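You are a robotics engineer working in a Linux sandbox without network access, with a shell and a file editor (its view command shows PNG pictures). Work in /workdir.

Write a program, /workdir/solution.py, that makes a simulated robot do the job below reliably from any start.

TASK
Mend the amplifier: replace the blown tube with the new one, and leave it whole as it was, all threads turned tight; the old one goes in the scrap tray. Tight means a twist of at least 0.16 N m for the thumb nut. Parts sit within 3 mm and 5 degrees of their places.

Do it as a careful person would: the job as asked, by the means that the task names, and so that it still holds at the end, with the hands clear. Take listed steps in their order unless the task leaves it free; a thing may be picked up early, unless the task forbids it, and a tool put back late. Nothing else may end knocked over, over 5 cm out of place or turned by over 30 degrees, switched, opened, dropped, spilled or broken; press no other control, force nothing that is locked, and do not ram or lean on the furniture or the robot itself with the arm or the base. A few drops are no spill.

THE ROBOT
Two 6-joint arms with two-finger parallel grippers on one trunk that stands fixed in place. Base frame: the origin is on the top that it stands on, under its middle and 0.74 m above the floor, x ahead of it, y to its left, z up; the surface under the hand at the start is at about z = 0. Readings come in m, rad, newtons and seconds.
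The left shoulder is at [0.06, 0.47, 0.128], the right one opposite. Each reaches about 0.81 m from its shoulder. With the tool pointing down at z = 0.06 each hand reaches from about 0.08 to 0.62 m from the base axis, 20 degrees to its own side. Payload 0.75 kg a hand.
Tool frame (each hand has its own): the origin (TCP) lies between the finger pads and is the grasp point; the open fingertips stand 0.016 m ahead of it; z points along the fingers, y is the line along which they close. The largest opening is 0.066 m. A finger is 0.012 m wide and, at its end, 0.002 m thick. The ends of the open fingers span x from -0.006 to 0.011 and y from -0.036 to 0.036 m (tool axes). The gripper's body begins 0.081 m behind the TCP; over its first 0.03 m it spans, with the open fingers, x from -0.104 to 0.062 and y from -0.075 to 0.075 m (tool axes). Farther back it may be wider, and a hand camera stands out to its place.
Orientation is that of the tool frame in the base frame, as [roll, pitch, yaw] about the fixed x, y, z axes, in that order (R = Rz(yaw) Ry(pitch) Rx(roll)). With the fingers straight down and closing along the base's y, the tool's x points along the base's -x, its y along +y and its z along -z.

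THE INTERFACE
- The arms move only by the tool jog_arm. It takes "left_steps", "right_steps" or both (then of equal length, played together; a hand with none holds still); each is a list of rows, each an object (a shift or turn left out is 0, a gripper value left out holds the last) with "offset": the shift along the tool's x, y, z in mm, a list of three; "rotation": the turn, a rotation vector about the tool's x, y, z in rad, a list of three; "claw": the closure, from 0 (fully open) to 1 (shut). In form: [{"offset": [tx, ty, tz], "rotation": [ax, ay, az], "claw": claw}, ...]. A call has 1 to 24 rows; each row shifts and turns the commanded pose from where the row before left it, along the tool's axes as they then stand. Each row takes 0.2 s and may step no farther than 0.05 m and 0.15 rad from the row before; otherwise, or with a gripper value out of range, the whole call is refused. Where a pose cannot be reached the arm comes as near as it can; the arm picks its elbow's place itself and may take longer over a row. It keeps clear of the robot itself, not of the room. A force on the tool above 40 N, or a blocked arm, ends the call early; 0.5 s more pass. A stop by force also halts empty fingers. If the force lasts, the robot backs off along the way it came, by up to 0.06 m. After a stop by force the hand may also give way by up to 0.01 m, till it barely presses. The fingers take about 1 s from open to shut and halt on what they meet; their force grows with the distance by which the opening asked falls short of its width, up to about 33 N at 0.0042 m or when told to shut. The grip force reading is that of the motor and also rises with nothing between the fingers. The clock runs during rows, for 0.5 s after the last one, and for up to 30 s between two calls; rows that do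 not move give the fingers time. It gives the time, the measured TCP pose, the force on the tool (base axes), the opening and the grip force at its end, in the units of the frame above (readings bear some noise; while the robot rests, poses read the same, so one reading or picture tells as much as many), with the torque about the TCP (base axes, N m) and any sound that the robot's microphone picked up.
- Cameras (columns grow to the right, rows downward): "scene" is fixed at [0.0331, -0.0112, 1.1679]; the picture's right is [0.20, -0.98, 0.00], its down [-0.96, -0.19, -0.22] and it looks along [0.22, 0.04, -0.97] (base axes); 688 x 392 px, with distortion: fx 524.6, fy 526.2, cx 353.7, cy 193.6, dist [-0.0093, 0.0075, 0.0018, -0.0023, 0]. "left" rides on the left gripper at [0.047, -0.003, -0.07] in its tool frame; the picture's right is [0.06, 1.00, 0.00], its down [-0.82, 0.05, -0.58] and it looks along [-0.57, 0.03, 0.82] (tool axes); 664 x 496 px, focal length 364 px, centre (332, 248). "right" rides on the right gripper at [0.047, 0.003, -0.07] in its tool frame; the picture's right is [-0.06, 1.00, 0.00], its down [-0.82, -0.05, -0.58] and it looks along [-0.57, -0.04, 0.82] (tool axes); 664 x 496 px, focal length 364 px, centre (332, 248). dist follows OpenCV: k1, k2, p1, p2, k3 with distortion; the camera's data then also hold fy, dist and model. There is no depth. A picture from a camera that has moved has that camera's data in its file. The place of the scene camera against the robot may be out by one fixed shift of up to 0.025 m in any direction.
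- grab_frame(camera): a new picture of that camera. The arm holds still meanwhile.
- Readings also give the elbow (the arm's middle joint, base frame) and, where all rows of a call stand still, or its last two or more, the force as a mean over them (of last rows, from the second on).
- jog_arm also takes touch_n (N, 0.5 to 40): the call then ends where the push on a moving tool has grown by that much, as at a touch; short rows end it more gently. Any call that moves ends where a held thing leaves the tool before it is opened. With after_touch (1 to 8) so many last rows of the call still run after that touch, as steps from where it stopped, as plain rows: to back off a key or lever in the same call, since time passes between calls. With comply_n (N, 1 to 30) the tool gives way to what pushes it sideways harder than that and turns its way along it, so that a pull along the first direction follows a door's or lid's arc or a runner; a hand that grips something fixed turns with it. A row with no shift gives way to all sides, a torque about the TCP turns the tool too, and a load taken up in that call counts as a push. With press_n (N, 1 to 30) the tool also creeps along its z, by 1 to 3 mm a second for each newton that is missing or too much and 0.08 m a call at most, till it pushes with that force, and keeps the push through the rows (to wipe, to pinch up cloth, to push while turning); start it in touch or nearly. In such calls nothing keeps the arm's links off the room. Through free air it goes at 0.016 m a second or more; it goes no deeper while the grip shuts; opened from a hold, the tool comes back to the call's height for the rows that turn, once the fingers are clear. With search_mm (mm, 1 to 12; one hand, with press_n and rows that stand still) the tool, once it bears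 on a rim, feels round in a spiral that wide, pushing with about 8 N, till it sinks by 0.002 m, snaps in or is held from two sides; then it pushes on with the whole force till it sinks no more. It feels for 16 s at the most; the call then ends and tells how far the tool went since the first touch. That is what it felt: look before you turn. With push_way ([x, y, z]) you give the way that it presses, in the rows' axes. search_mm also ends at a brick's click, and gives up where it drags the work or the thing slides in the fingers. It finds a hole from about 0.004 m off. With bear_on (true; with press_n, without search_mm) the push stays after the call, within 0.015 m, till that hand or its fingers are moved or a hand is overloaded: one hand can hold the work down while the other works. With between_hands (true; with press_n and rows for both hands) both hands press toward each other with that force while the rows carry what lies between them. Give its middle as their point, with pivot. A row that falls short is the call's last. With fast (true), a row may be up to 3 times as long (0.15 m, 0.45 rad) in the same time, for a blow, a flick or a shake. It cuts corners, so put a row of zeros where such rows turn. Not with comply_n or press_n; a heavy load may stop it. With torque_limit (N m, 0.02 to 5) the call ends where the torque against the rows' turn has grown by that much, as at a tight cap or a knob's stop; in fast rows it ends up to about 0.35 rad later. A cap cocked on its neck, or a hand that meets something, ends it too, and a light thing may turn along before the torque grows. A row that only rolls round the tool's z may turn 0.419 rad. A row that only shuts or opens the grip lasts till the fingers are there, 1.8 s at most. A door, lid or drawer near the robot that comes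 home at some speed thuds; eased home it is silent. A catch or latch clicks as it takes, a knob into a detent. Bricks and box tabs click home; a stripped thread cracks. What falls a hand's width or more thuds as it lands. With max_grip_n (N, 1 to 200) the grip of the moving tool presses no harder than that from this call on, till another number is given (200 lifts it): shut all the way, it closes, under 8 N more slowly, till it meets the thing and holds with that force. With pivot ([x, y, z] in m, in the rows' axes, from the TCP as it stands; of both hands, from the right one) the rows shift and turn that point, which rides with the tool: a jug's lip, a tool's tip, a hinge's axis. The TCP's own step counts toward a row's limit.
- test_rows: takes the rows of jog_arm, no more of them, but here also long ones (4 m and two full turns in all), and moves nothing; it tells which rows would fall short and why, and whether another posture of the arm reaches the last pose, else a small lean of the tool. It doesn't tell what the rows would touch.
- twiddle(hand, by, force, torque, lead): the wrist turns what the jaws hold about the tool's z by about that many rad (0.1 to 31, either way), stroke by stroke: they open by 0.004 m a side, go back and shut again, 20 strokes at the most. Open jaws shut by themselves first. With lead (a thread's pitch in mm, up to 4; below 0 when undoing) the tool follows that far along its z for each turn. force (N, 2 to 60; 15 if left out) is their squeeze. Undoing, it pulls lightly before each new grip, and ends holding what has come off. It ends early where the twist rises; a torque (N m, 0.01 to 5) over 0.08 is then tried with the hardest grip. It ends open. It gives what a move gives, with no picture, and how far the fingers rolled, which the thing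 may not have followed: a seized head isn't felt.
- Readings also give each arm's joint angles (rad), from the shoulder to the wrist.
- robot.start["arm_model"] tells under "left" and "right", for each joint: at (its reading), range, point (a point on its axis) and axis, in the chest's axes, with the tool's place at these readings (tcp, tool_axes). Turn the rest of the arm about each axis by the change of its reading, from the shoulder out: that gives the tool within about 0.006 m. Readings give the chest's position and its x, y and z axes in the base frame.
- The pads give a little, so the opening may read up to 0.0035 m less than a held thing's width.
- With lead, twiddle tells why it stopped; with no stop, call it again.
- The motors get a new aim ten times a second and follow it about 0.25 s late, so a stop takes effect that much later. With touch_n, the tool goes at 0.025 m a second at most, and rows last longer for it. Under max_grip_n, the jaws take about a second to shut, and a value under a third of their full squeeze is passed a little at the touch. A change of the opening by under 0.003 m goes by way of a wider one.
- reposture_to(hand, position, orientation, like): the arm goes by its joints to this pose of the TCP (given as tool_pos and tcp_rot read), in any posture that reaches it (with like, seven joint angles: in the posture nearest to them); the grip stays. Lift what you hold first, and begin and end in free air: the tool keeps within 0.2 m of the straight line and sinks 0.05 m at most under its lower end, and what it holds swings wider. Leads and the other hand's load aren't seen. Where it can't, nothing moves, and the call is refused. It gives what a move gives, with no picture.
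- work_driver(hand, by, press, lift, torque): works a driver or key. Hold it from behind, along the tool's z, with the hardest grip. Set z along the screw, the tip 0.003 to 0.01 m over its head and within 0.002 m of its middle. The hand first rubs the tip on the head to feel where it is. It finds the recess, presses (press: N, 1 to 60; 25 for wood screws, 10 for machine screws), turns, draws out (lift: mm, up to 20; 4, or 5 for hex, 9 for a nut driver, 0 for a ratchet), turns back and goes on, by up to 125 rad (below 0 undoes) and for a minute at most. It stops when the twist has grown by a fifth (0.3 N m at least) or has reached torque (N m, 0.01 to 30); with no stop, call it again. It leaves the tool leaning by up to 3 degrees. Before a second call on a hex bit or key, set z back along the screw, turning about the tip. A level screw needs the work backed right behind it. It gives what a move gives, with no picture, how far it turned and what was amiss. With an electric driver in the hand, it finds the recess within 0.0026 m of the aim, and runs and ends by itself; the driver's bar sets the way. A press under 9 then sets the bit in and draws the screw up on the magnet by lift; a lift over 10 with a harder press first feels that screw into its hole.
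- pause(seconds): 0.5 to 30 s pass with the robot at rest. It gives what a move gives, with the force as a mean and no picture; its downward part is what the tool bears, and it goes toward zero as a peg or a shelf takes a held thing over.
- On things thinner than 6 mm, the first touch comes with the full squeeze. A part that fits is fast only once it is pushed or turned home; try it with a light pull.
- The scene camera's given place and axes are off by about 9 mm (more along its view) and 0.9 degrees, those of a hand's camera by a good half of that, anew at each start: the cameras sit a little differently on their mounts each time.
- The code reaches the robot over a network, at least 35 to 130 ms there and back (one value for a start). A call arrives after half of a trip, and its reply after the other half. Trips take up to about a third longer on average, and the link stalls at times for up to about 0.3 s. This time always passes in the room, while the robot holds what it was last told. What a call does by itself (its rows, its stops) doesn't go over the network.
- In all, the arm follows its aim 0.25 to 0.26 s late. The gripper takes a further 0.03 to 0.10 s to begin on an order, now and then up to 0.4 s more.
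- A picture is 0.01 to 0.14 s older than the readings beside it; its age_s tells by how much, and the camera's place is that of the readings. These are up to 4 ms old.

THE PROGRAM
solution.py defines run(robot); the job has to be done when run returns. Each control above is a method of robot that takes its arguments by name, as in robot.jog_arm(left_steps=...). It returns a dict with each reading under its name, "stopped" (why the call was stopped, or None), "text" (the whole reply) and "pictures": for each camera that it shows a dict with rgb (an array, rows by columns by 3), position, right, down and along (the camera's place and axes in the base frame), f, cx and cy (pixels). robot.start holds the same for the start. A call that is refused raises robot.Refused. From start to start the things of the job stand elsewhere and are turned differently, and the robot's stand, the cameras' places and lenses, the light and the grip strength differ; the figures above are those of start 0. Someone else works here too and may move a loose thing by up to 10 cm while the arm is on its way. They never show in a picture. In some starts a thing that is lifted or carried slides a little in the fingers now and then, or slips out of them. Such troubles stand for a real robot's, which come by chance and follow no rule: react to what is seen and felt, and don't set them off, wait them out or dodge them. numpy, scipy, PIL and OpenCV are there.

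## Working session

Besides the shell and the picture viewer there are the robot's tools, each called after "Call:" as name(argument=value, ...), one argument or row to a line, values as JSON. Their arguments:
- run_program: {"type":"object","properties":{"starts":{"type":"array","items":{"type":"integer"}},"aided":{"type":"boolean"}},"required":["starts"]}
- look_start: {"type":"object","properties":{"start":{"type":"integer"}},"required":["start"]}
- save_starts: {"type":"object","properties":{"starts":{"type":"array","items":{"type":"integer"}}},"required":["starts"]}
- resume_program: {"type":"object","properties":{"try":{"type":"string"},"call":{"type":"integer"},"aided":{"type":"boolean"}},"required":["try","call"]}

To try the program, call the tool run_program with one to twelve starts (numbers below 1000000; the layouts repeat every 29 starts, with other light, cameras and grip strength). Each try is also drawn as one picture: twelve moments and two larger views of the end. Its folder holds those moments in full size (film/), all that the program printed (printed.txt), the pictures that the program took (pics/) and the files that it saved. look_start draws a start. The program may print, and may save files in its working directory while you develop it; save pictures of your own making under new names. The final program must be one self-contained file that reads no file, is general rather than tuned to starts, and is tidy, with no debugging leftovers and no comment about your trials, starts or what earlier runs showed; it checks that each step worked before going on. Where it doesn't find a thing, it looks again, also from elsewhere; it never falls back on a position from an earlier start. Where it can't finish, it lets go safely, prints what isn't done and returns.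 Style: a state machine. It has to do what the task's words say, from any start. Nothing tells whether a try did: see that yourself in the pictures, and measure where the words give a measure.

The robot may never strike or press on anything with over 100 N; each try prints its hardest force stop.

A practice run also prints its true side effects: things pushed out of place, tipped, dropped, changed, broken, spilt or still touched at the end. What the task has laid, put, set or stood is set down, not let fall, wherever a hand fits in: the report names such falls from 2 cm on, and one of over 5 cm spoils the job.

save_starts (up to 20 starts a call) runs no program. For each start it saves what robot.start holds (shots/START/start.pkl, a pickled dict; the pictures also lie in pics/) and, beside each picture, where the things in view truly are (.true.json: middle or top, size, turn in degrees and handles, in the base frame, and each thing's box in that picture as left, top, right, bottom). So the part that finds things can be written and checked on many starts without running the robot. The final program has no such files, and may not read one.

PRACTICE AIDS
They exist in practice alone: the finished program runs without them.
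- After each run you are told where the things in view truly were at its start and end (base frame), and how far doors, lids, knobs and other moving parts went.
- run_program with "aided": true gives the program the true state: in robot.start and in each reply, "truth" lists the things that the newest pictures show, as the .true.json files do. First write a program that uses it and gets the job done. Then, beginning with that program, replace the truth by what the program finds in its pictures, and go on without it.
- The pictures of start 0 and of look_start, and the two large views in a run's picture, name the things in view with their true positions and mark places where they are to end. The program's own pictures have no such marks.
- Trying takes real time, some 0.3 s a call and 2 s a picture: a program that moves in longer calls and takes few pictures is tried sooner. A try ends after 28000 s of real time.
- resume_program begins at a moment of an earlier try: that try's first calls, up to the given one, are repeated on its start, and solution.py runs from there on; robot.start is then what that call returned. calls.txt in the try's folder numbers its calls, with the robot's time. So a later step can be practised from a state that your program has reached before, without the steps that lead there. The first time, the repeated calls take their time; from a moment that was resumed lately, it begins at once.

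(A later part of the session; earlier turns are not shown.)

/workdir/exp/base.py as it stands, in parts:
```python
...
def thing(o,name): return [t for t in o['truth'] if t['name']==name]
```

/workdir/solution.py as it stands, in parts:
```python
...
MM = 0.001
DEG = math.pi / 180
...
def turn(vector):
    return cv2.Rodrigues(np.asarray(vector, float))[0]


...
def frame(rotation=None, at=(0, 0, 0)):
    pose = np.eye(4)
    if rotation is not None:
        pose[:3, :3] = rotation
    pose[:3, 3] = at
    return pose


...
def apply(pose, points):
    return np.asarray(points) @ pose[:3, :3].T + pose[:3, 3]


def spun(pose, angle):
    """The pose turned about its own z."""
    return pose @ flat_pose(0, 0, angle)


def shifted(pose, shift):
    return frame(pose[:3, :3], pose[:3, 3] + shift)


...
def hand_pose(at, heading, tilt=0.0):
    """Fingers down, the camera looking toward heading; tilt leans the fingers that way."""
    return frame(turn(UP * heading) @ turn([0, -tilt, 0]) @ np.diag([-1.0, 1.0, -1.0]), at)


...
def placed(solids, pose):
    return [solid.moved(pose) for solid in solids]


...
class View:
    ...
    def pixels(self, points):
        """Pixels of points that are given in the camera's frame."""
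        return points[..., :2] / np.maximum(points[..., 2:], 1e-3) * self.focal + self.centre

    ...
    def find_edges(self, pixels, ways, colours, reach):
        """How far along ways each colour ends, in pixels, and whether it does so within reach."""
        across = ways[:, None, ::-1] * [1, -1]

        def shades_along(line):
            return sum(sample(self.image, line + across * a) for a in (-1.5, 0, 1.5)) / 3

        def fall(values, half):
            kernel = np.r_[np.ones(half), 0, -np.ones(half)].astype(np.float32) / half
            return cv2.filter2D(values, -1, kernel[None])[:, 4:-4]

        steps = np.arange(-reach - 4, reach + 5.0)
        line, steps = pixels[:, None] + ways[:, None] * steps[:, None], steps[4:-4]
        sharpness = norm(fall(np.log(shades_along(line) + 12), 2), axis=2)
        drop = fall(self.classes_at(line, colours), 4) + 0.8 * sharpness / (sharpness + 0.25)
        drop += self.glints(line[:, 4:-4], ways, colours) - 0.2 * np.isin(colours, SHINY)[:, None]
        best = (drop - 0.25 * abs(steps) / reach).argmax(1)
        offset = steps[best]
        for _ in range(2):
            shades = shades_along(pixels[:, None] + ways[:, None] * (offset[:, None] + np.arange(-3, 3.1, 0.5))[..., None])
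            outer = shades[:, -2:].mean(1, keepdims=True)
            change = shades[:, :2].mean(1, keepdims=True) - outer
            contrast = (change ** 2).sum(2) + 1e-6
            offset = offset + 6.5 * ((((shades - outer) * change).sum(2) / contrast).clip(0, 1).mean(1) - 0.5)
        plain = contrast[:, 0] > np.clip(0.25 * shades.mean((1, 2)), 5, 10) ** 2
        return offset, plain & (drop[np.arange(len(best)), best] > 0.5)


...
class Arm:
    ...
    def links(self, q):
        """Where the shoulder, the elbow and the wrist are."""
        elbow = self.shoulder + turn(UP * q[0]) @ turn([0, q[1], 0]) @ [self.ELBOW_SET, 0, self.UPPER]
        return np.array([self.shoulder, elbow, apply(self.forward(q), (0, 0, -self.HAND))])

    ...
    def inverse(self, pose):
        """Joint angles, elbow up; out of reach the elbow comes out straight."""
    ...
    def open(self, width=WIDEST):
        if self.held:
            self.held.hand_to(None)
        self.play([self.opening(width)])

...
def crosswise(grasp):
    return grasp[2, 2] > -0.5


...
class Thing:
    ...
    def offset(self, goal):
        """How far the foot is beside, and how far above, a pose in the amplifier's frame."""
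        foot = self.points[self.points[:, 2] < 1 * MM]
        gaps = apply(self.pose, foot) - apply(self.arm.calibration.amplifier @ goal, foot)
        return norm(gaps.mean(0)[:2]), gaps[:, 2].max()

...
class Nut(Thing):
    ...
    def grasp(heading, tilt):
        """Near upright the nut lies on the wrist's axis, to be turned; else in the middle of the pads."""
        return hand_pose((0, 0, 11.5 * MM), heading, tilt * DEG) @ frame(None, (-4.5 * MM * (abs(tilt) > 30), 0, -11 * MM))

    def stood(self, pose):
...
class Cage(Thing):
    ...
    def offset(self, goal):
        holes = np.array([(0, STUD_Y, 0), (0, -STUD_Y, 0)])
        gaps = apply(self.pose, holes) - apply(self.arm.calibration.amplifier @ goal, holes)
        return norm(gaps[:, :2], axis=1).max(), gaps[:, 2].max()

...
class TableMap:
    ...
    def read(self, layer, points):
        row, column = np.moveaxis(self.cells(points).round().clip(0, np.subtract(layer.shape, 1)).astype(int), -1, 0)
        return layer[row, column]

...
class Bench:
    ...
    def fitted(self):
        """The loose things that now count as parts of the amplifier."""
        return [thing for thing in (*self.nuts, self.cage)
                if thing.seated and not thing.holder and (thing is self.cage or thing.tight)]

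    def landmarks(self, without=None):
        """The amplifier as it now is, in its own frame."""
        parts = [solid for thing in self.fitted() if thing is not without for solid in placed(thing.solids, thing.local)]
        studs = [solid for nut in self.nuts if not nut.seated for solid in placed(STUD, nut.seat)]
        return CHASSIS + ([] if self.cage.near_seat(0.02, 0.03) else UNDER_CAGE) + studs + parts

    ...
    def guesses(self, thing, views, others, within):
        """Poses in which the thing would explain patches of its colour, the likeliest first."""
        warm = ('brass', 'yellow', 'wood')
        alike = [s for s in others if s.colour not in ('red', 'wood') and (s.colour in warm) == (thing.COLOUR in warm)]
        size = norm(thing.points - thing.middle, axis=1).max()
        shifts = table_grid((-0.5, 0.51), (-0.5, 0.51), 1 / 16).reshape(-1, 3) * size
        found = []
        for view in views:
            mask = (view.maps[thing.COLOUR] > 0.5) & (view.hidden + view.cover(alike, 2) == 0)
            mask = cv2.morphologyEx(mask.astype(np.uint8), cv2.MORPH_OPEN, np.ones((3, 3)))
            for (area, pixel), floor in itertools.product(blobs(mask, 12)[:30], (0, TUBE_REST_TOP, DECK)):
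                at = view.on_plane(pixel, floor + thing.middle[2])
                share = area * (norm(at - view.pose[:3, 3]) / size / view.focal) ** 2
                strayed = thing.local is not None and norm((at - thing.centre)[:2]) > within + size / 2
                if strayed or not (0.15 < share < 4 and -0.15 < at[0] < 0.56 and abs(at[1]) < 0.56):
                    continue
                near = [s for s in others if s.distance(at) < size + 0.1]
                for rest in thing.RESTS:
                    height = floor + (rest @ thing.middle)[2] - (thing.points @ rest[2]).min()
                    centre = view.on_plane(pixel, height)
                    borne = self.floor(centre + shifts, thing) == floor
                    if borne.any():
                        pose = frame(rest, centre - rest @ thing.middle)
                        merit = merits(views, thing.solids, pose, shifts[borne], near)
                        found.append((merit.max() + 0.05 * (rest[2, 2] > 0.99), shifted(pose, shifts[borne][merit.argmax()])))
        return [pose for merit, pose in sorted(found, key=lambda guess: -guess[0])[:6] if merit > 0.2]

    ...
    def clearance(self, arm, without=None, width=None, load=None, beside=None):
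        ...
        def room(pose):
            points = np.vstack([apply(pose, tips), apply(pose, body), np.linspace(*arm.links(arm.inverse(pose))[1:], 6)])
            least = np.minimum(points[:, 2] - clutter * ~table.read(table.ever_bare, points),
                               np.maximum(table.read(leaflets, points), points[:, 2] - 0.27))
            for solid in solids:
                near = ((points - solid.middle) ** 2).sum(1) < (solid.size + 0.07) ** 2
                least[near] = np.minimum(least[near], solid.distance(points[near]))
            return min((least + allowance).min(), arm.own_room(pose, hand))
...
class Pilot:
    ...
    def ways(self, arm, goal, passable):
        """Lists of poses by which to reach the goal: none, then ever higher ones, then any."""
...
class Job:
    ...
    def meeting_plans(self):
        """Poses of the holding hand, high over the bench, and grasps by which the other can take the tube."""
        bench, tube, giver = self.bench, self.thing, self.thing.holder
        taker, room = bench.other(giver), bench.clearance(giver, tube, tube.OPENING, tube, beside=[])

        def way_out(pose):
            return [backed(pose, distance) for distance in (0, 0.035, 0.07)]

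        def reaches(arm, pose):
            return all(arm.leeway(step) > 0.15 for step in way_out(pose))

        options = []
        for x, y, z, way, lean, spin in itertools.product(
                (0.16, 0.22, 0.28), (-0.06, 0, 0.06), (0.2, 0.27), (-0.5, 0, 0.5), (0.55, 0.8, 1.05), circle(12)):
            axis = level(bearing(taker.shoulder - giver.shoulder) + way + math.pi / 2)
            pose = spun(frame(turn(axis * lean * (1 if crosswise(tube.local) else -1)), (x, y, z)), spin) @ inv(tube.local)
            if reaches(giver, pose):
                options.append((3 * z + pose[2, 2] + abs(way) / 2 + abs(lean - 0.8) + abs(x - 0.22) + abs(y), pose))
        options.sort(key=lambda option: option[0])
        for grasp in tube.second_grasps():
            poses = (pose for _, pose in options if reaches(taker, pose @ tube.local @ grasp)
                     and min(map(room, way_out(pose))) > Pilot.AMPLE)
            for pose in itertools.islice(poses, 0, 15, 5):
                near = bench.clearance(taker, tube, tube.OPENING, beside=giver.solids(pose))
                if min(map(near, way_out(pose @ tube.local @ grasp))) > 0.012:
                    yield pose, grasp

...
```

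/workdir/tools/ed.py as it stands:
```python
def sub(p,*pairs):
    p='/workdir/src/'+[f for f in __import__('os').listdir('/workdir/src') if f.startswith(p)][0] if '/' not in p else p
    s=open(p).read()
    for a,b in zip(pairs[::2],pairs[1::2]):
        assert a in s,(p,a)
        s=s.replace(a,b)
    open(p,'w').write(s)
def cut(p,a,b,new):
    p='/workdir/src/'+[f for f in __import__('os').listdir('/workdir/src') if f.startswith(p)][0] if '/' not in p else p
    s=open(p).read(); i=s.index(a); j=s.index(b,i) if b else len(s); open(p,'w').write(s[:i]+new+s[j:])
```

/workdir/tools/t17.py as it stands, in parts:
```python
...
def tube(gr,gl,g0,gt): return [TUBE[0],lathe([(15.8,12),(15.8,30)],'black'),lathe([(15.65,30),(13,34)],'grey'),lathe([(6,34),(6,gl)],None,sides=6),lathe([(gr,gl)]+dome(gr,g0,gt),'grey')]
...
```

```bash
cd /workdir && python3 - <<'E' 2>&1 | tail
exec(open('tools/ed.py').read())
sub('30',"""            shades = shades_along(pixels[:, None] + ways[:, None] * (offset[:, None] + np.arange(-3, 3.1, 0.5))[..., None])
""","""            window = offset[:, None] + np.arange(-3, 3.1, 0.5)
            shades = shades_along(pixels[:, None] + ways[:, None] * window[..., None])
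""")
sub('50',"""        return hand_pose((0, 0, 11.5 * MM), heading, tilt * DEG) @ frame(None, (-4.5 * MM * (abs(tilt) > 30), 0, -11 * MM))
""","""        aside = -4.5 * MM if abs(tilt) > 30 else 0.0
        return hand_pose((0, 0, 11.5 * MM), heading, tilt * DEG) @ frame(None, (aside, 0, -11 * MM))
""")
sub('60',"""        parts = [solid for thing in self.fitted() if thing is not without for solid in placed(thing.solids, thing.local)]
""","""        parts = [solid for thing in self.fitted() if thing is not without
                 for solid in placed(thing.solids, thing.local)]
""","""                        found.append((merit.max() + 0.05 * (rest[2, 2] > 0.99), shifted(pose, shifts[borne][merit.argmax()])))
""","""                        best = shifted(pose, shifts[borne][merit.argmax()])
                        found.append((merit.max() + 0.05 * (rest[2, 2] > 0.99), best))
""","""            points = np.vstack([apply(pose, tips), apply(pose, body), np.linspace(*arm.links(arm.inverse(pose))[1:], 6)])
""","""            forearm = np.linspace(*arm.links(arm.inverse(pose))[1:], 6)
            points = np.vstack([apply(pose, tips), apply(pose, body), forearm])
""")
sub('80',"""            pose = spun(frame(turn(axis * lean * (1 if crosswise(tube.local) else -1)), (x, y, z)), spin) @ inv(tube.local)
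""","""            tipping = turn(axis * (lean if crosswise(tube.local) else -lean))
            pose = spun(frame(tipping, (x, y, z)), spin) @ inv(tube.local)
""")
E
tools/build final && awk 'length>120{print FILENAME": "FNR": "$0}' solution.py; cat tools/mock2 | head -20; (time tools/mock2 -r -o) 2>&1 | grep -E '!!|LIMIT|Error|Stopped|real' ; tools/build final; cp solution.py old/final_v10.py; grep -n -i -E "truth|aided|debug|pickle|open\('|start [0-9]" solution.py
```

```text
#!/bin/bash
cd /workdir; OMP_NUM_THREADS=1 python3 tools/mock.py $(seq 0 13) "$@" > /tmp/m1 2>&1 &  OMP_NUM_THREADS=1 python3 tools/mock.py $(seq 14 28) "$@" > /tmp/m2 2>&1; wait; cat /tmp/m1 /tmp/m2 | sed 's/, /,/g' | cut -c1-300
real	2m48.309s
```

```bash
cd /workdir && cat /tmp/m1 /tmp/m2 | cut -c1-160 | tail -32; rm -rf old/src_v10 && cp -r src old/src_v10; cmp solution.py old/final_v10.py; df -h . | tail -1
```

```text
0 >r[165, -190, 120] t0 h90 >r[374, 105, 49] t57 h0 <r[91, 35, 66] t0 h-105 calls 222 10s (3, 'survey')
1 >r[120, -160, 121] t0 h90 >r[326, 151, 50] t54 h15 <r[83, 67, 66] t0 h13 calls 224 11s (4, 'scrap')
2 >r[120, -160, 121] t0 h90 >r[326, 151, 50] t54 h15 <l[113, 225, 66] t0 h40 >l[151, 46, 66] t0 h45 <r[151, 46, 66] t0 h45 calls 237 11s (4, 'scrap')
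3 >r[300, -430, 121] t0 h90 >r[274, 105, 49] t57 h0 <r[67, -142, 66] t0 h144 calls 225 10s (4, 'scrap')
4 >r[120, -220, 121] t0 h120 >r[326, 151, 50] t54 h15 <l[83, 60, 19] t28 h107 <r[222, -48, 245] t46 h-30 calls 233 10s (4, 'scrap')
5 >r[150, -190, 120] t0 h90 >r[374, 5, 49] t57 h0 <r[31, -106, 66] t0 h80 calls 262 11s (4, 'scrap')
6 >r[120, -160, 121] t0 h90 >r[326, 151, 50] t54 h15 <l[113, 266, 66] t0 h-160 >l[148, 44, 66] t0 h-165 <r[148, 44, 66] t0 h-165 calls 237 11s (4, 'scrap')
7 >r[120, -160, 121] t0 h90 >r[324, 105, 49] t57 h0 <l[301, 204, 66] t0 h34 >l[177, 10, 66] t0 h0 <r[177, 10, 66] t0 h-0 calls 239 11s (4, 'scrap')
8 >r[120, -220, 121] t0 h120 >r[326, 151, 50] t54 h15 <r[190, 4, 59] t3 h0 <l[224, -10, 214] t60 h71 <r[222, -47, 247] t46 h30 calls 243 12s (4, 'scrap')
9 >r[0, -190, 121] t0 h120 >r[226, 151, 50] t54 h15 <l[135, 238, 66] t0 h173 >l[133, 16, 124] t0 h165 <r[133, 16, 124] t0 h165 calls 242 11s (4, 'scrap')
10 >r[-30, -220, 120] t0 h60 >r[226, 151, 50] t54 h15 <l[19, 188, 66] t0 h166 >l[133, 15, 124] t0 h-180 <r[133, 15, 124] t0 h-180 calls 238 12s (4, 'scrap')
11 >r[180, -220, 121] t0 h90 >r[374, 5, 49] t57 h0 <r[80, -95, 66] t0 h167 calls 260 11s (4, 'scrap')
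12 >r[15, -190, 120] t0 h60 >r[274, 105, 49] t57 h0 <l[8, 151, 66] t0 h172 >l[183, -36, 124] t0 h-165 <r[183, -36, 124] t0 h-165 calls 237 11s (4, 'scrap')
13 >r[45, -190, 121] t0 h90 >r[225, 60, 49] t57 h-15 <l[121, 187, 66] t0 h-7 >l[132, -80, 124] t0 h-0 <r[132, -80, 124] t0 h0 calls 240 14s (5, 'scrap')
14 >r[270, -355, 120] t0 h150 >r[326, 151, 50] t54 h15 <r[136, -114, 66] t0 h-105 calls 225 10s (4, 'scrap')
15 >r[120, -175, 121] t0 h90 >r[326, 151, 50] t54 h15 <l[138, 220, 66] t0 h13 >l[147, 46, 66] t0 h15 <r[147, 46, 66] t0 h15 calls 239 11s (4, 'scrap')
16 >r[15, -190, 121] t0 h60 >r[274, 55, 49] t57 h-0 <l[134, 147, 66] t0 h40 >l[132, -44, 66] t0 h30 <r[132, -44, 66] t0 h30 calls 239 13s (4, 'scrap')
17 >r[-30, -220, 120] t0 h60 >r[226, 151, 50] t54 h15 <l[195, 254, 66] t0 h144 >l[134, 17, 124] t0 h120 <r[134, 17, 124] t0 h120 calls 239 11s (4, 'scrap')
18 >r[-15, -190, 121] t0 h120 >r[226, 151, 50] t54 h15 <l[83, 245, 21] t2 h43 <r[218, -48, 245] t46 h-150 calls 234 11s (4, 'scrap')
19 >r[135, -235, 121] t0 h120 >r[374, 105, 49] t57 h0 <r[101, -22, 66] t0 h80 calls 222 9s (3, 'scrap')
20 >r[90, -220, 121] t0 h120 >r[324, 55, 49] t57 h-0 <r[85, -25, 66] t0 h-160 calls 224 11s (4, 'scrap')
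21 >r[120, -175, 121] t0 h90 >r[326, 151, 50] t54 h15 <l[214, 269, 66] t0 h34 >l[152, 40, 66] t0 h0 <r[152, 40, 66] t0 h-0 calls 239 11s (4, 'scrap')
22 >r[-30, -235, 121] t0 h60 >r[226, 151, 50] t54 h15 <l[97, 251, 66] t0 h13 >l[137, 16, 124] t0 h15 <r[137, 16, 124] t0 h15 calls 241 12s (4, 'scrap')
23 >r[135, -190, 121] t0 h90 >r[324, 55, 49] t57 h0 <r[121, 34, 66] t0 h138 calls 224 10s (4, 'scrap')
24 >r[-30, -220, 120] t0 h60 >r[226, 151, 50] t54 h15 <l[59, 228, 66] t0 h116 >l[134, 17, 124] t0 h120 <r[134, 17, 124] t0 h120 calls 239 12s (4, 'scrap')
25 >r[120, -160, 121] t0 h90 >r[326, 151, 50] t54 h15 <l[99, 174, 66] t0 h-30 >l[152, 44, 66] t0 h-30 <r[152, 44, 66] t0 h-30 calls 237 11s (4, 'scrap')
26 >r[90, -175, 121] t0 h90 >r[274, 55, 49] t57 h-0 <l[285, 163, 66] t0 h153 >l[74, 92, 66] t0 h120 <r[74, 92, 66] t0 h120 calls 239 15s (4, 'set_aside')
27 >r[120, -160, 121] t0 h90 >r[326, 151, 50] t54 h15 <l[86, 208, 22] t2 h-172 <r[222, -48, 245] t46 h-30 calls 231 10s (4, 'scrap')
28 >r[120, -160, 121] t0 h90 >r[326, 151, 50] t54 h15 <l[41, 163, 66] t0 h5 >l[152, 46, 66] t0 h15 <r[152, 46, 66] t0 h15 calls 237 10s (4, 'scrap')
/dev/vda        252G   11G   71G  14% /
```

Call:
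run_program(
  starts=[2013,2014,2015,2016,2017,2018,2019,2020,2021,2022,2023,2024],
)

```text
start 2013: the program ran to its end; ended at 899 s after 494 calls; force stops 0; side effects: none; picture: runs/037_start2013/film.png
truly, at the start (base frame, m): tube cage middle [0.197, -0.13, 0.123], turned -90.0 degrees; new tube middle [0.01, 0.151, 0.043], turned 141.0 degrees; thumb nut middle [0.197, -0.004, 0.068], turned -90.0 degrees; thumb nut middle [0.197, -0.256, 0.068], turned -90.0 degrees; blown tube middle [0.197, -0.13, 0.102], turned -90.0 degrees; scrap tray inside top [0.292, 0.105, 0.004], turned -90.0 degrees; amplifier leaflet middle [0.477, -0.255, 0.133], turned -86.0 degrees; tuner nut middle [0.276, 0.455, 0.012], turned 90.0 degrees; tuner nut middle [0.276, 0.495, 0.012], turned 90.0 degrees; tuner washer middle [0.238, 0.455, 0.016], turned 90.0 degrees; tuner washer middle [0.238, 0.495, 0.016], turned 90.0 degrees; bass neck middle [0.367, 0.516, 0.016], turned -90.0 degrees; peg board middle [0.257, 0.515, 0.01], turned -90.0 degrees; tube amplifier middle [0.231, -0.13, 0.062], turned -90.0 degrees; bass neck leaflet middle [0.541, 0.51, 0.133], turned -90.0 degrees; bass tuner middle [0.265, 0.637, 0.027], turned -90.0 degrees
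truly, at the end (base frame, m): tube cage middle [0.197, -0.129, 0.123], turned -90.0 degrees; new tube middle [0.197, -0.13, 0.102], turned -90.0 degrees; thumb nut middle [0.197, -0.004, 0.067], turned -68.0 degrees; thumb nut middle [0.197, -0.256, 0.067], turned -99.0 degrees; blown tube middle [0.298, 0.115, 0.02], turned -92.0 degrees; scrap tray inside top [0.292, 0.105, 0.004], turned -90.0 degrees; tuner washer middle [0.238, 0.455, 0.016], turned 90.0 degrees; tuner washer middle [0.238, 0.495, 0.016], turned 90.0 degrees; tuner nut middle [0.276, 0.455, 0.012], turned 90.0 degrees; tuner nut middle [0.276, 0.495, 0.012], turned 90.0 degrees; peg board middle [0.257, 0.515, 0.01], turned -90.0 degrees; bass neck middle [0.367, 0.516, 0.016], turned -90.0 degrees; bass tuner middle [0.265, 0.637, 0.027], turned -90.0 degrees; bass tuner middle [0.265, 0.691, 0.027], turned -90.0 degrees; silver pole piece middle [0.235, -0.716, 0.017], turned 90.0 degrees; gold pole piece middle [0.199, -0.716, 0.017], turned 90.0 degrees
The amplifier is mended and the blown tube is in the scrap tray.

start 2014: the program ran to its end; ended at 864 s after 462 calls; force stops 0; side effects: none; picture: runs/037_start2014/film.png
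truly, at the start (base frame, m): tube cage middle [0.147, -0.18, 0.123], turned -90.0 degrees; new tube middle [0.119, 0.187, 0.043], turned -25.0 degrees; thumb nut middle [0.147, -0.054, 0.068], turned -90.0 degrees; thumb nut middle [0.147, -0.306, 0.068], turned -90.0 degrees; scrap tray inside top [0.242, 0.055, 0.004], turned -90.0 degrees; bass neck leaflet middle [0.491, 0.46, 0.133], turned -90.0 degrees; bass neck middle [0.317, 0.466, 0.016], turned -90.0 degrees; tuner nut middle [0.226, 0.445, 0.012], turned 90.0 degrees; tuner nut middle [0.226, 0.405, 0.012], turned 90.0 degrees; tuner washer middle [0.188, 0.445, 0.016], turned 90.0 degrees; peg board middle [0.207, 0.465, 0.01], turned -90.0 degrees; tuner washer middle [0.188, 0.405, 0.016], turned 90.0 degrees; bass tuner middle [0.215, 0.587, 0.027], turned -90.0 degrees; bass tuner middle [0.215, 0.641, 0.027], turned -90.0 degrees; tube amplifier middle [0.181, -0.18, 0.062], turned -90.0 degrees; bass tuner middle [0.215, 0.695, 0.027], turned -90.0 degrees
truly, at the end (base frame, m): tube cage middle [0.148, -0.18, 0.123], turned -90.0 degrees; thumb nut middle [0.147, -0.054, 0.067], turned -109.0 degrees; thumb nut middle [0.147, -0.306, 0.067], turned -110.0 degrees; blown tube middle [0.253, 0.045, 0.019], turned -104.0 degrees; scrap tray inside top [0.242, 0.055, 0.004], turned -90.0 degrees; tuner washer middle [0.188, 0.445, 0.016], turned 90.0 degrees; tuner nut middle [0.226, 0.445, 0.012], turned 90.0 degrees; tuner washer middle [0.188, 0.405, 0.016], turned 90.0 degrees; peg board middle [0.207, 0.465, 0.01], turned -90.0 degrees; tuner nut middle [0.226, 0.405, 0.012], turned 90.0 degrees; bass neck middle [0.317, 0.466, 0.016], turned -90.0 degrees; bass tuner middle [0.215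, 0.587, 0.027], turned -90.0 degrees; bass neck leaflet middle [0.491, 0.46, 0.133], turned -90.0 degrees; bass tuner middle [0.215, 0.695, 0.027], turned -90.0 degrees; tube amplifier middle [0.181, -0.18, 0.062], turned -90.0 degrees; bass tuner middle [0.215, 0.749, 0.027], turned -90.0 degrees
The amplifier is mended and the blown tube is in the scrap tray.

start 2015: the program ran to its end; ended at 923 s after 507 calls; force stops 0; side effects: none; picture: runs/037_start2015/film.png
truly, at the start (base frame, m): tube cage middle [0.247, -0.08, 0.123], turned -90.0 degrees; rectifier tube middle [0.247, -0.136, 0.102], turned -90.0 degrees; new tube middle [0.137, -0.112, 0.043], turned 132.0 degrees; thumb nut middle [0.247, 0.046, 0.068], turned -90.0 degrees; thumb nut middle [0.247, -0.206, 0.068], turned -90.0 degrees; scrap tray inside top [0.342, 0.155, 0.004], turned -90.0 degrees; tuner washer middle [0.288, 0.505, 0.016], turned 90.0 degrees; tube amplifier middle [0.281, -0.08, 0.062], turned -90.0 degrees; tuner nut middle [0.326, 0.505, 0.012], turned 90.0 degrees; tuner washer middle [0.288, 0.545, 0.016], turned 90.0 degrees; tuner nut middle [0.326, 0.545, 0.012], turned 90.0 degrees; peg board middle [0.307, 0.565, 0.01], turned -90.0 degrees; bass neck middle [0.417, 0.566, 0.016], turned -90.0 degrees; amplifier leaflet middle [0.553, -0.249, 0.133], turned -91.0 degrees; bass tuner middle [0.315, 0.687, 0.027], turned -90.0 degrees; bass neck leaflet middle [0.59, 0.56, 0.133], turned -90.0 degrees
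truly, at the end (base frame, m): tube cage middle [0.248, -0.079, 0.123], turned -90.0 degrees; rectifier tube middle [0.247, -0.136, 0.102], turned -90.0 degrees; new tube middle [0.247, -0.08, 0.102], turned -90.0 degrees; thumb nut middle [0.247, 0.046, 0.067], turned 88.0 degrees; thumb nut middle [0.247, -0.206, 0.067], turned -97.0 degrees; blown tube middle [0.353, 0.158, 0.02], turned -74.0 degrees; scrap tray inside top [0.342, 0.155, 0.004], turned -90.0 degrees; tuner washer middle [0.288, 0.505, 0.016], turned 90.0 degrees; tuner washer middle [0.288, 0.545, 0.016], turned 90.0 degrees; tuner nut middle [0.326, 0.505, 0.012], turned 90.0 degrees; tuner nut middle [0.326, 0.545, 0.012], turned 90.0 degrees; peg board middle [0.307, 0.565, 0.01], turned -90.0 degrees; gold pole piece middle [0.249, -0.666, 0.017], turned 90.0 degrees; silver pole piece middle [0.285, -0.666, 0.017], turned 90.0 degrees; bass neck middle [0.417, 0.566, 0.016], turned -90.0 degrees; bass tuner middle [0.315, 0.687, 0.027], turned -90.0 degrees
The amplifier is mended and the blown tube is in the scrap tray.

start 2016: the program ran to its end; ended at 916 s after 514 calls; force stops 0; side effects: none; picture: runs/037_start2016/film.png
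truly, at the start (base frame, m): tube cage middle [0.247, -0.08, 0.123], turned -90.0 degrees; rectifier tube middle [0.247, -0.136, 0.102], turned -90.0 degrees; new tube middle [0.136, 0.22, 0.043], turned -58.0 degrees; thumb nut middle [0.247, 0.046, 0.068], turned -90.0 degrees; thumb nut middle [0.247, -0.206, 0.068], turned -90.0 degrees; blown tube middle [0.247, -0.08, 0.102], turned -90.0 degrees; scrap tray inside top [0.342, 0.155, 0.004], turned -90.0 degrees; tube amplifier middle [0.281, -0.08, 0.062], turned -90.0 degrees; tube rest middle [0.197, 0.145, 0.01], turned -90.0 degrees; scrap tray middle [0.342, 0.155, 0.016], turned -90.0 degrees; amplifier leaflet middle [0.541, -0.191, 0.133], turned -83.0 degrees
truly, at the end (base frame, m): tube cage middle [0.248, -0.08, 0.123], turned -90.0 degrees; rectifier tube middle [0.247, -0.136, 0.102], turned -90.0 degrees; new tube middle [0.247, -0.08, 0.102], turned -90.0 degrees; thumb nut middle [0.247, 0.046, 0.067], turned 174.0 degrees; thumb nut middle [0.247, -0.206, 0.067], turned 176.0 degrees; blown tube middle [0.345, 0.153, 0.02], turned -74.0 degrees; scrap tray inside top [0.342, 0.155, 0.004], turned -90.0 degrees; tuner washer middle [0.288, 0.505, 0.016], turned 90.0 degrees; tuner nut middle [0.326, 0.505, 0.012], turned 90.0 degrees; tuner nut middle [0.326, 0.545, 0.012], turned 90.0 degrees; peg board middle [0.307, 0.565, 0.01], turned -90.0 degrees; gold pole piece middle [0.249, -0.666, 0.017], turned 90.0 degrees; silver pole piece middle [0.285, -0.666, 0.017], turned 90.0 degrees; bass neck middle [0.417, 0.566, 0.016], turned -90.0 degrees; pole holder middle [0.267, -0.73, 0.007], turned -90.0 degrees; cream bobbin middle [0.372, -0.74, 0.007], turned -90.0 degrees
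The amplifier is mended and the blown tube is in the scrap tray.

start 2017: the program ran to its end; ended at 888 s after 504 calls; force stops 0; side effects: none; picture: runs/037_start2017/film.png
truly, at the start (base frame, m): tube cage middle [0.197, -0.18, 0.123], turned -90.0 degrees; rectifier tube middle [0.197, -0.236, 0.102], turned -90.0 degrees; new tube middle [0.132, 0.146, 0.043], turned 164.0 degrees; thumb nut middle [0.197, -0.054, 0.068], turned -90.0 degrees; thumb nut middle [0.197, -0.306, 0.068], turned -90.0 degrees; blown tube middle [0.197, -0.18, 0.102], turned -90.0 degrees; scrap tray inside top [0.292, 0.055, 0.004], turned -90.0 degrees; tube amplifier middle [0.231, -0.18, 0.062], turned -90.0 degrees; tuner nut middle [0.276, 0.445, 0.012], turned 90.0 degrees; tuner washer middle [0.238, 0.445, 0.016], turned 90.0 degrees; bass neck middle [0.367, 0.466, 0.016], turned -90.0 degrees; tuner nut middle [0.276, 0.405, 0.012], turned 90.0 degrees; tuner washer middle [0.238, 0.405, 0.016], turned 90.0 degrees; peg board middle [0.257, 0.465, 0.01], turned -90.0 degrees; amplifier leaflet middle [0.511, -0.302, 0.133], turned -84.0 degrees; bass neck leaflet middle [0.541, 0.46, 0.133], turned -90.0 degrees
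truly, at the end (base frame, m): tube cage middle [0.198, -0.179, 0.123], turned -90.0 degrees; rectifier tube middle [0.197, -0.236, 0.102], turned -90.0 degrees; new tube middle [0.197, -0.18, 0.102], turned -92.0 degrees; thumb nut middle [0.197, -0.054, 0.067], turned -96.0 degrees; thumb nut middle [0.197, -0.306, 0.067], turned -114.0 degrees; blown tube middle [0.302, 0.051, 0.02], turned -89.0 degrees; scrap tray inside top [0.292, 0.055, 0.004], turned -90.0 degrees; tuner washer middle [0.238, 0.445, 0.016], turned 90.0 degrees; tuner washer middle [0.238, 0.405, 0.016], turned 90.0 degrees; tuner nut middle [0.276, 0.445, 0.012], turned 90.0 degrees; peg board middle [0.257, 0.465, 0.01], turned -90.0 degrees; tuner nut middle [0.276, 0.405, 0.012], turned 90.0 degrees; bass tuner middle [0.265, 0.587, 0.027], turned -90.0 degrees; bass neck middle [0.367, 0.466, 0.016], turned -90.0 degrees; bass tuner middle [0.265, 0.641, 0.027], turned -90.0 degrees; bass tuner middle [0.265, 0.695, 0.027], turned -90.0 degrees
The amplifier is mended and the blown tube is in the scrap tray.

start 2018: the program ran to its end; ended at 875 s after 476 calls; force stops 0; side effects: none; picture: runs/037_start2018/film.png
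truly, at the start (base frame, m): tube cage middle [0.147, -0.08, 0.123], turned -90.0 degrees; rectifier tube middle [0.147, -0.136, 0.102], turned -90.0 degrees; new tube middle [0.197, 0.253, 0.043], turned -21.0 degrees; thumb nut middle [0.147, 0.046, 0.068], turned -90.0 degrees; thumb nut middle [0.147, -0.206, 0.068], turned -90.0 degrees; blown tube middle [0.147, -0.08, 0.102], turned -90.0 degrees; scrap tray inside top [0.242, 0.155, 0.004], turned -90.0 degrees; tube amplifier middle [0.181, -0.08, 0.062], turned -90.0 degrees; bass neck leaflet middle [0.49, 0.56, 0.133], turned -90.0 degrees; tuner nut middle [0.226, 0.505, 0.012], turned 90.0 degrees; amplifier leaflet middle [0.466, -0.028, 0.133], turned -88.0 degrees; tuner washer middle [0.188, 0.505, 0.016], turned 90.0 degrees; tuner nut middle [0.226, 0.545, 0.012], turned 90.0 degrees; bass neck middle [0.317, 0.566, 0.016], turned -90.0 degrees; tuner washer middle [0.188, 0.545, 0.016], turned 90.0 degrees; peg board middle [0.207, 0.565, 0.01], turned -90.0 degrees
truly, at the end (base frame, m): tube cage middle [0.147, -0.079, 0.123], turned -90.0 degrees; rectifier tube middle [0.147, -0.136, 0.102], turned -90.0 degrees; new tube middle [0.147, -0.08, 0.102], turned -90.0 degrees; thumb nut middle [0.147, 0.046, 0.067], turned -111.0 degrees; thumb nut middle [0.147, -0.206, 0.067], turned -109.0 degrees; blown tube middle [0.249, 0.133, 0.019], turned 93.0 degrees; scrap tray inside top [0.242, 0.155, 0.004], turned -90.0 degrees; tuner washer middle [0.188, 0.505, 0.016], turned 90.0 degrees; tuner nut middle [0.226, 0.505, 0.012], turned 90.0 degrees; tuner washer middle [0.188, 0.545, 0.016], turned 90.0 degrees; tuner nut middle [0.226, 0.545, 0.012], turned 90.0 degrees; peg board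 middle [0.207, 0.565, 0.01], turned -90.0 degrees; bass neck middle [0.317, 0.566, 0.016], turned -90.0 degrees; silver pole piece middle [0.185, -0.666, 0.017], turned 90.0 degrees; bass neck leaflet middle [0.49, 0.56, 0.133], turned -90.0 degrees; bass tuner middle [0.215, 0.687, 0.027], turned -90.0 degrees
The amplifier is mended and the blown tube is in the scrap tray.

start 2019: the program ran to its end; ended at 886 s after 478 calls; force stops 0; side effects: none; picture: runs/037_start2019/film.png
truly, at the start (base frame, m): tube cage middle [0.147, -0.08, 0.123], turned -90.0 degrees; rectifier tube middle [0.147, -0.136, 0.102], turned -90.0 degrees; new tube middle [0.096, 0.257, 0.015], turned 176.0 degrees; thumb nut middle [0.147, 0.046, 0.068], turned -90.0 degrees; thumb nut middle [0.147, -0.206, 0.068], turned -90.0 degrees; blown tube middle [0.147, -0.08, 0.102], turned -90.0 degrees; amplifier leaflet middle [0.442, -0.183, 0.133], turned -87.0 degrees; bass neck leaflet middle [0.49, 0.56, 0.133], turned -90.0 degrees; tube amplifier middle [0.181, -0.08, 0.062], turned -90.0 degrees; tuner nut middle [0.226, 0.505, 0.012], turned 90.0 degrees; tuner nut middle [0.226, 0.545, 0.012], turned 90.0 degrees; bass neck middle [0.317, 0.566, 0.016], turned -90.0 degrees; peg board middle [0.207, 0.565, 0.01], turned -90.0 degrees; bass tuner middle [0.215, 0.687, 0.027], turned -90.0 degrees; bass tuner middle [0.215, 0.741, 0.027], turned -90.0 degrees
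truly, at the end (base frame, m): tube cage middle [0.147, -0.079, 0.123], turned -90.0 degrees; new tube middle [0.147, -0.08, 0.102], turned -89.0 degrees; thumb nut middle [0.147, 0.046, 0.067], turned -124.0 degrees; blown tube middle [0.243, 0.162, 0.02], turned -77.0 degrees; tuner nut middle [0.226, 0.505, 0.012], turned 90.0 degrees; tuner nut middle [0.226, 0.545, 0.012], turned 90.0 degrees; peg board middle [0.207, 0.565, 0.01], turned -90.0 degrees; bass neck middle [0.317, 0.566, 0.016], turned -90.0 degrees; silver pole piece middle [0.185, -0.666, 0.017], turned 90.0 degrees; bass neck leaflet middle [0.49, 0.56, 0.133], turned -90.0 degrees; bass tuner middle [0.215, 0.687, 0.027], turned -90.0 degrees; pole holder middle [0.167, -0.73, 0.007], turned -90.0 degrees; bass tuner middle [0.215, 0.741, 0.027], turned -90.0 degrees; cream bobbin middle [0.272, -0.74, 0.007], turned -90.0 degrees; black bobbin middle [0.332, -0.74, 0.007], turned -90.0 degrees; amplifier leaflet middle [0.442, -0.183, 0.133], turned -87.0 degrees
The amplifier is mended and the blown tube is in the scrap tray.

start 2020: the program ran to its end; ended at 807 s after 452 calls; force stops 0; side effects: none; picture: runs/037_start2020/film.png
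truly, at the start (base frame, m): tube cage middle [0.297, -0.13, 0.123], turned -90.0 degrees; rectifier tube middle [0.297, -0.186, 0.102], turned -90.0 degrees; new tube middle [0.101, -0.024, 0.043], turned -52.0 degrees; thumb nut middle [0.297, -0.004, 0.068], turned -90.0 degrees; thumb nut middle [0.297, -0.256, 0.068], turned -90.0 degrees; blown tube middle [0.297, -0.13, 0.102], turned -90.0 degrees; scrap tray inside top [0.392, 0.105, 0.004], turned -90.0 degrees; tube amplifier middle [0.331, -0.13, 0.062], turned -90.0 degrees; tuner washer middle [0.338, 0.455, 0.016], turned 90.0 degrees; tuner washer middle [0.338, 0.495, 0.016], turned 90.0 degrees; tuner nut middle [0.376, 0.455, 0.012], turned 90.0 degrees; tuner nut middle [0.376, 0.495, 0.012], turned 90.0 degrees; peg board middle [0.357, 0.515, 0.01], turned -90.0 degrees; amplifier leaflet middle [0.537, -0.179, 0.133], turned -92.0 degrees; bass tuner middle [0.365, 0.637, 0.027], turned -90.0 degrees; bass neck middle [0.467, 0.516, 0.016], turned -90.0 degrees
truly, at the end (base frame, m): tube cage middle [0.297, -0.129, 0.123], turned -90.0 degrees; rectifier tube middle [0.297, -0.186, 0.102], turned -90.0 degrees; new tube middle [0.297, -0.13, 0.102], turned -90.0 degrees; thumb nut middle [0.297, -0.004, 0.067], turned -102.0 degrees; thumb nut middle [0.297, -0.256, 0.067], turned -111.0 degrees; blown tube middle [0.388, 0.107, 0.02], turned -89.0 degrees; scrap tray inside top [0.392, 0.105, 0.004], turned -90.0 degrees; tuner washer middle [0.338, 0.455, 0.016], turned 90.0 degrees; tuner washer middle [0.338, 0.495, 0.016], turned 90.0 degrees; peg board middle [0.357, 0.515, 0.01], turned -90.0 degrees; tuner nut middle [0.376, 0.455, 0.012], turned 90.0 degrees; tuner nut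 middle [0.376, 0.495, 0.012], turned 90.0 degrees; gold pole piece middle [0.299, -0.716, 0.017], turned 90.0 degrees; silver pole piece middle [0.335, -0.716, 0.017], turned 90.0 degrees; bass neck middle [0.467, 0.516, 0.016], turned -90.0 degrees; bass tuner middle [0.365, 0.745, 0.027], turned -90.0 degrees
The amplifier is mended and the blown tube is in the scrap tray.

start 2021: the program ran to its end; ended at 880 s after 505 calls; force stops 0; side effects: none; picture: runs/037_start2021/film.png
truly, at the start (base frame, m): tube cage middle [0.247, -0.18, 0.123], turned -90.0 degrees; new tube middle [0.087, -0.024, 0.043], turned 45.0 degrees; thumb nut middle [0.247, -0.054, 0.068], turned -90.0 degrees; thumb nut middle [0.247, -0.306, 0.068], turned -90.0 degrees; scrap tray inside top [0.342, 0.055, 0.004], turned -90.0 degrees; tuner washer middle [0.288, 0.445, 0.016], turned 90.0 degrees; tuner nut middle [0.326, 0.445, 0.012], turned 90.0 degrees; tuner washer middle [0.288, 0.405, 0.016], turned 90.0 degrees; peg board middle [0.307, 0.465, 0.01], turned -90.0 degrees; tuner nut middle [0.326, 0.405, 0.012], turned 90.0 degrees; tube amplifier middle [0.281, -0.18, 0.062], turned -90.0 degrees; bass neck middle [0.417, 0.466, 0.016], turned -90.0 degrees; bass tuner middle [0.315, 0.587, 0.027], turned -90.0 degrees; bass tuner middle [0.315, 0.641, 0.027], turned -90.0 degrees; bass neck leaflet middle [0.591, 0.46, 0.133], turned -90.0 degrees; amplifier leaflet middle [0.545, -0.319, 0.133], turned -90.0 degrees
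truly, at the end (base frame, m): tube cage middle [0.247, -0.179, 0.123], turned -90.0 degrees; thumb nut middle [0.247, -0.054, 0.067], turned 178.0 degrees; thumb nut middle [0.247, -0.306, 0.067], turned -94.0 degrees; blown tube middle [0.341, 0.049, 0.019], turned -85.0 degrees; scrap tray inside top [0.342, 0.055, 0.004], turned -90.0 degrees; tuner washer middle [0.288, 0.445, 0.016], turned 90.0 degrees; tuner washer middle [0.288, 0.405, 0.016], turned 90.0 degrees; peg board middle [0.307, 0.465, 0.01], turned -90.0 degrees; tuner nut middle [0.326, 0.445, 0.012], turned 90.0 degrees; tuner nut middle [0.326, 0.405, 0.012], turned 90.0 degrees; bass tuner middle [0.315, 0.587, 0.027], turned -90.0 degrees; bass tuner middle [0.315, 0.641, 0.027], turned -90.0 degrees; bass neck middle [0.417, 0.466, 0.016], turned -90.0 degrees; tube amplifier middle [0.281, -0.18, 0.062], turned -90.0 degrees; gold pole piece middle [0.249, -0.766, 0.017], turned 90.0 degrees; silver pole piece middle [0.285, -0.766, 0.017], turned 90.0 degrees
The amplifier is mended and the blown tube is in the scrap tray.

start 2022: the program ran to its end; ended at 827 s after 453 calls; force stops 0; side effects: none; picture: runs/037_start2022/film.png
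truly, at the start (base frame, m): tube cage middle [0.247, -0.08, 0.123], turned -90.0 degrees; rectifier tube middle [0.247, -0.136, 0.102], turned -90.0 degrees; new tube middle [0.212, 0.268, 0.043], turned -105.0 degrees; thumb nut middle [0.247, 0.046, 0.068], turned -90.0 degrees; thumb nut middle [0.247, -0.206, 0.068], turned -90.0 degrees; blown tube middle [0.247, -0.08, 0.102], turned -90.0 degrees; scrap tray inside top [0.342, 0.155, 0.004], turned -90.0 degrees; tube amplifier middle [0.281, -0.08, 0.062], turned -90.0 degrees; tube rest middle [0.197, 0.145, 0.01], turned -90.0 degrees; scrap tray middle [0.342, 0.155, 0.016], turned -90.0 degrees; amplifier leaflet middle [0.53, -0.125, 0.133], turned -97.0 degrees
truly, at the end (base frame, m): tube cage middle [0.247, -0.079, 0.123], turned -90.0 degrees; rectifier tube middle [0.247, -0.136, 0.102], turned -90.0 degrees; new tube middle [0.247, -0.08, 0.102], turned -91.0 degrees; thumb nut middle [0.247, 0.046, 0.067], turned -127.0 degrees; thumb nut middle [0.247, -0.206, 0.067], turned -94.0 degrees; blown tube middle [0.345, 0.16, 0.02], turned -75.0 degrees; scrap tray inside top [0.342, 0.155, 0.004], turned -90.0 degrees; tuner washer middle [0.288, 0.505, 0.016], turned 90.0 degrees; tuner washer middle [0.288, 0.545, 0.016], turned 90.0 degrees; tuner nut middle [0.326, 0.505, 0.012], turned 90.0 degrees; tuner nut middle [0.326, 0.545, 0.012], turned 90.0 degrees; peg board middle [0.307, 0.565, 0.01], turned -90.0 degrees; gold pole piece middle [0.249, -0.666, 0.017], turned 90.0 degrees; silver pole piece middle [0.285, -0.666, 0.017], turned 90.0 degrees; bass neck middle [0.417, 0.566, 0.016], turned -90.0 degrees; bass tuner middle [0.315, 0.687, 0.027], turned -90.0 degrees
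The amplifier is mended and the blown tube is in the scrap tray.

start 2023: the program ran to its end; ended at 909 s after 503 calls; force stops 0; side effects: none; picture: runs/037_start2023/film.png
truly, at the start (base frame, m): tube cage middle [0.147, -0.08, 0.123], turned -90.0 degrees; new tube middle [0.095, 0.251, 0.043], turned 166.0 degrees; thumb nut middle [0.147, 0.046, 0.068], turned -90.0 degrees; thumb nut middle [0.147, -0.206, 0.068], turned -90.0 degrees; scrap tray inside top [0.242, 0.155, 0.004], turned -90.0 degrees; amplifier leaflet middle [0.419, -0.138, 0.133], turned -80.0 degrees; tube amplifier middle [0.181, -0.08, 0.062], turned -90.0 degrees; bass neck leaflet middle [0.49, 0.56, 0.133], turned -90.0 degrees; tuner nut middle [0.226, 0.505, 0.012], turned 90.0 degrees; tuner nut middle [0.226, 0.545, 0.012], turned 90.0 degrees; tuner washer middle [0.188, 0.505, 0.016], turned 90.0 degrees; bass neck middle [0.317, 0.566, 0.016], turned -90.0 degrees; tuner washer middle [0.188, 0.545, 0.016], turned 90.0 degrees; peg board middle [0.207, 0.565, 0.01], turned -90.0 degrees; bass tuner middle [0.215, 0.687, 0.027], turned -90.0 degrees; scrap tray middle [0.242, 0.155, 0.016], turned -90.0 degrees
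truly, at the end (base frame, m): tube cage middle [0.147, -0.081, 0.123], turned -90.0 degrees; thumb nut middle [0.147, 0.046, 0.067], turned -128.0 degrees; thumb nut middle [0.147, -0.206, 0.067], turned -109.0 degrees; blown tube middle [0.241, 0.157, 0.02], turned -75.0 degrees; scrap tray inside top [0.242, 0.155, 0.004], turned -90.0 degrees; tuner washer middle [0.188, 0.505, 0.016], turned 90.0 degrees; tuner nut middle [0.226, 0.505, 0.012], turned 90.0 degrees; tuner washer middle [0.188, 0.545, 0.016], turned 90.0 degrees; tuner nut middle [0.226, 0.545, 0.012], turned 90.0 degrees; peg board middle [0.207, 0.565, 0.01], turned -90.0 degrees; bass neck middle [0.317, 0.566, 0.016], turned -90.0 degrees; silver pole piece middle [0.185, -0.666, 0.017], turned 90.0 degrees; bass neck leaflet middle [0.49, 0.56, 0.133], turned -90.0 degrees; bass tuner middle [0.215, 0.687, 0.027], turned -90.0 degrees; pole holder middle [0.167, -0.73, 0.007], turned -90.0 degrees; cream bobbin middle [0.272, -0.74, 0.007], turned -90.0 degrees
The amplifier is mended and the blown tube is in the scrap tray.

start 2024: the program ran to its end; ended at 873 s after 467 calls; force stops 0; side effects: none; picture: runs/037_start2024/film.png
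truly, at the start (base frame, m): tube cage middle [0.247, -0.18, 0.123], turned -90.0 degrees; rectifier tube middle [0.247, -0.236, 0.102], turned -90.0 degrees; new tube middle [0.122, 0.033, 0.043], turned 84.0 degrees; thumb nut middle [0.247, -0.054, 0.068], turned -90.0 degrees; thumb nut middle [0.247, -0.306, 0.068], turned -90.0 degrees; blown tube middle [0.247, -0.18, 0.102], turned -90.0 degrees; scrap tray inside top [0.342, 0.055, 0.004], turned -90.0 degrees; tuner washer middle [0.288, 0.445, 0.016], turned 90.0 degrees; tuner nut middle [0.326, 0.445, 0.012], turned 90.0 degrees; tuner washer middle [0.288, 0.405, 0.016], turned 90.0 degrees; peg board middle [0.307, 0.465, 0.01], turned -90.0 degrees; tuner nut middle [0.326, 0.405, 0.012], turned 90.0 degrees; bass neck middle [0.417, 0.466, 0.016], turned -90.0 degrees; bass tuner middle [0.315, 0.587, 0.027], turned -90.0 degrees; tube amplifier middle [0.281, -0.18, 0.062], turned -90.0 degrees; bass tuner middle [0.315, 0.641, 0.027], turned -90.0 degrees
truly, at the end (base frame, m): tube cage middle [0.247, -0.179, 0.123], turned -90.0 degrees; rectifier tube middle [0.247, -0.236, 0.102], turned -90.0 degrees; new tube middle [0.247, -0.18, 0.102], turned -90.0 degrees; thumb nut middle [0.247, -0.054, 0.067], turned 175.0 degrees; thumb nut middle [0.247, -0.306, 0.067], turned -95.0 degrees; blown tube middle [0.341, 0.052, 0.02], turned -87.0 degrees; scrap tray inside top [0.342, 0.055, 0.004], turned -90.0 degrees; tuner washer middle [0.288, 0.445, 0.016], turned 90.0 degrees; tuner washer middle [0.288, 0.405, 0.016], turned 90.0 degrees; peg board middle [0.307, 0.465, 0.01], turned -90.0 degrees; tuner nut middle [0.326, 0.445, 0.012], turned 90.0 degrees; tuner nut middle [0.326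, 0.405, 0.012], turned 90.0 degrees; bass tuner middle [0.315, 0.587, 0.027], turned -90.0 degrees; bass tuner middle [0.315, 0.641, 0.027], turned -90.0 degrees; bass neck middle [0.417, 0.466, 0.016], turned -90.0 degrees; bass tuner middle [0.315, 0.695, 0.027], turned -90.0 degrees
The amplifier is mended and the blown tube is in the scrap tray.
```

```bash
cd /workdir; ls runs/037_start2014 runs/037_start2014/pics | head -30; ls runs/037_start2014/pics | wc -l; head -5 runs/037_start2014/calls.txt | cut -c1-300; cat tools/pics.py; for r in runs/037_*; do echo $r $(grep -c -i -E "left the|slip|thud|stopped" $r/calls.txt); done
```

```text
runs/037_start2014:
calls.txt
film
film.png
pics
printed.txt
solution.py

runs/037_start2014/pics:
000_left.json
000_left.png
000_right.json
000_right.png
000_scene.json
000_scene.png
001_scene.json
001_scene.png
002_right.json
002_right.png
006_right.json
006_right.png
008_right.json
008_right.png
011_right.json
011_right.png
012_left.json
012_left.png
017_left.json
017_left.png
020_left.json
182
1 0.1 s grab_frame
2 1.8 s grab_frame
3 3.5 s jog_arm
4 6.0 s jog_arm
5 6.0 s grab_frame
# pics.py cols scale [crop x0,y0,x1,y1|-] RUNglob call|fN ... [RUNglob ...]
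exec(open('/workdir/tools/lib.py').read())
cols=int(sys.argv[1]); sc=float(sys.argv[2]); cr=sys.argv[3]; ims=[]
for a in sys.argv[4:]:
    if 'start' in a: d=glob.glob('/workdir/runs/'+a)[0]; r=None; continue
    if a[0]=='f': im=cv2.imread(f'{d}/fit{int(a[1:]):03d}.jpg'); parts=[im[:,i:i+664] for i in range(0,im.shape[1],664)]
    else:
        r=r or Run(d); im=r.picture([i for i,m in enumerate(r.views) if m['call']==int(a)][0])['rgb'][...,::-1]; im=(255*(im/255)**0.7).astype(np.uint8)
        parts=[im if im.shape[0]==496 else cv2.copyMakeBorder(cv2.resize(im,(664,378)),0,118,0,0,cv2.BORDER_CONSTANT)]
    for im in parts:
        if cr!='-': x0,y0,x1,y1=map(int,cr.split(',')); im=im[y0:y1,x0:x1]
        im=cv2.resize(im,None,fx=sc,fy=sc,interpolation=cv2.INTER_AREA if sc<1 else cv2.INTER_CUBIC); cv2.putText(im,d.split('start')[-1]+':'+a,(3,14),0,0.5,(0,255,255),1); ims.append(im)
save(ims,cols)
runs/037_start2013 0
runs/037_start2014 0
runs/037_start2015 0
runs/037_start2016 0
runs/037_start2017 0
runs/037_start2018 0
runs/037_start2019 0
runs/037_start2020 0
runs/037_start2021 0
runs/037_start2022 0
runs/037_start2023 0
runs/037_start2024 0
```

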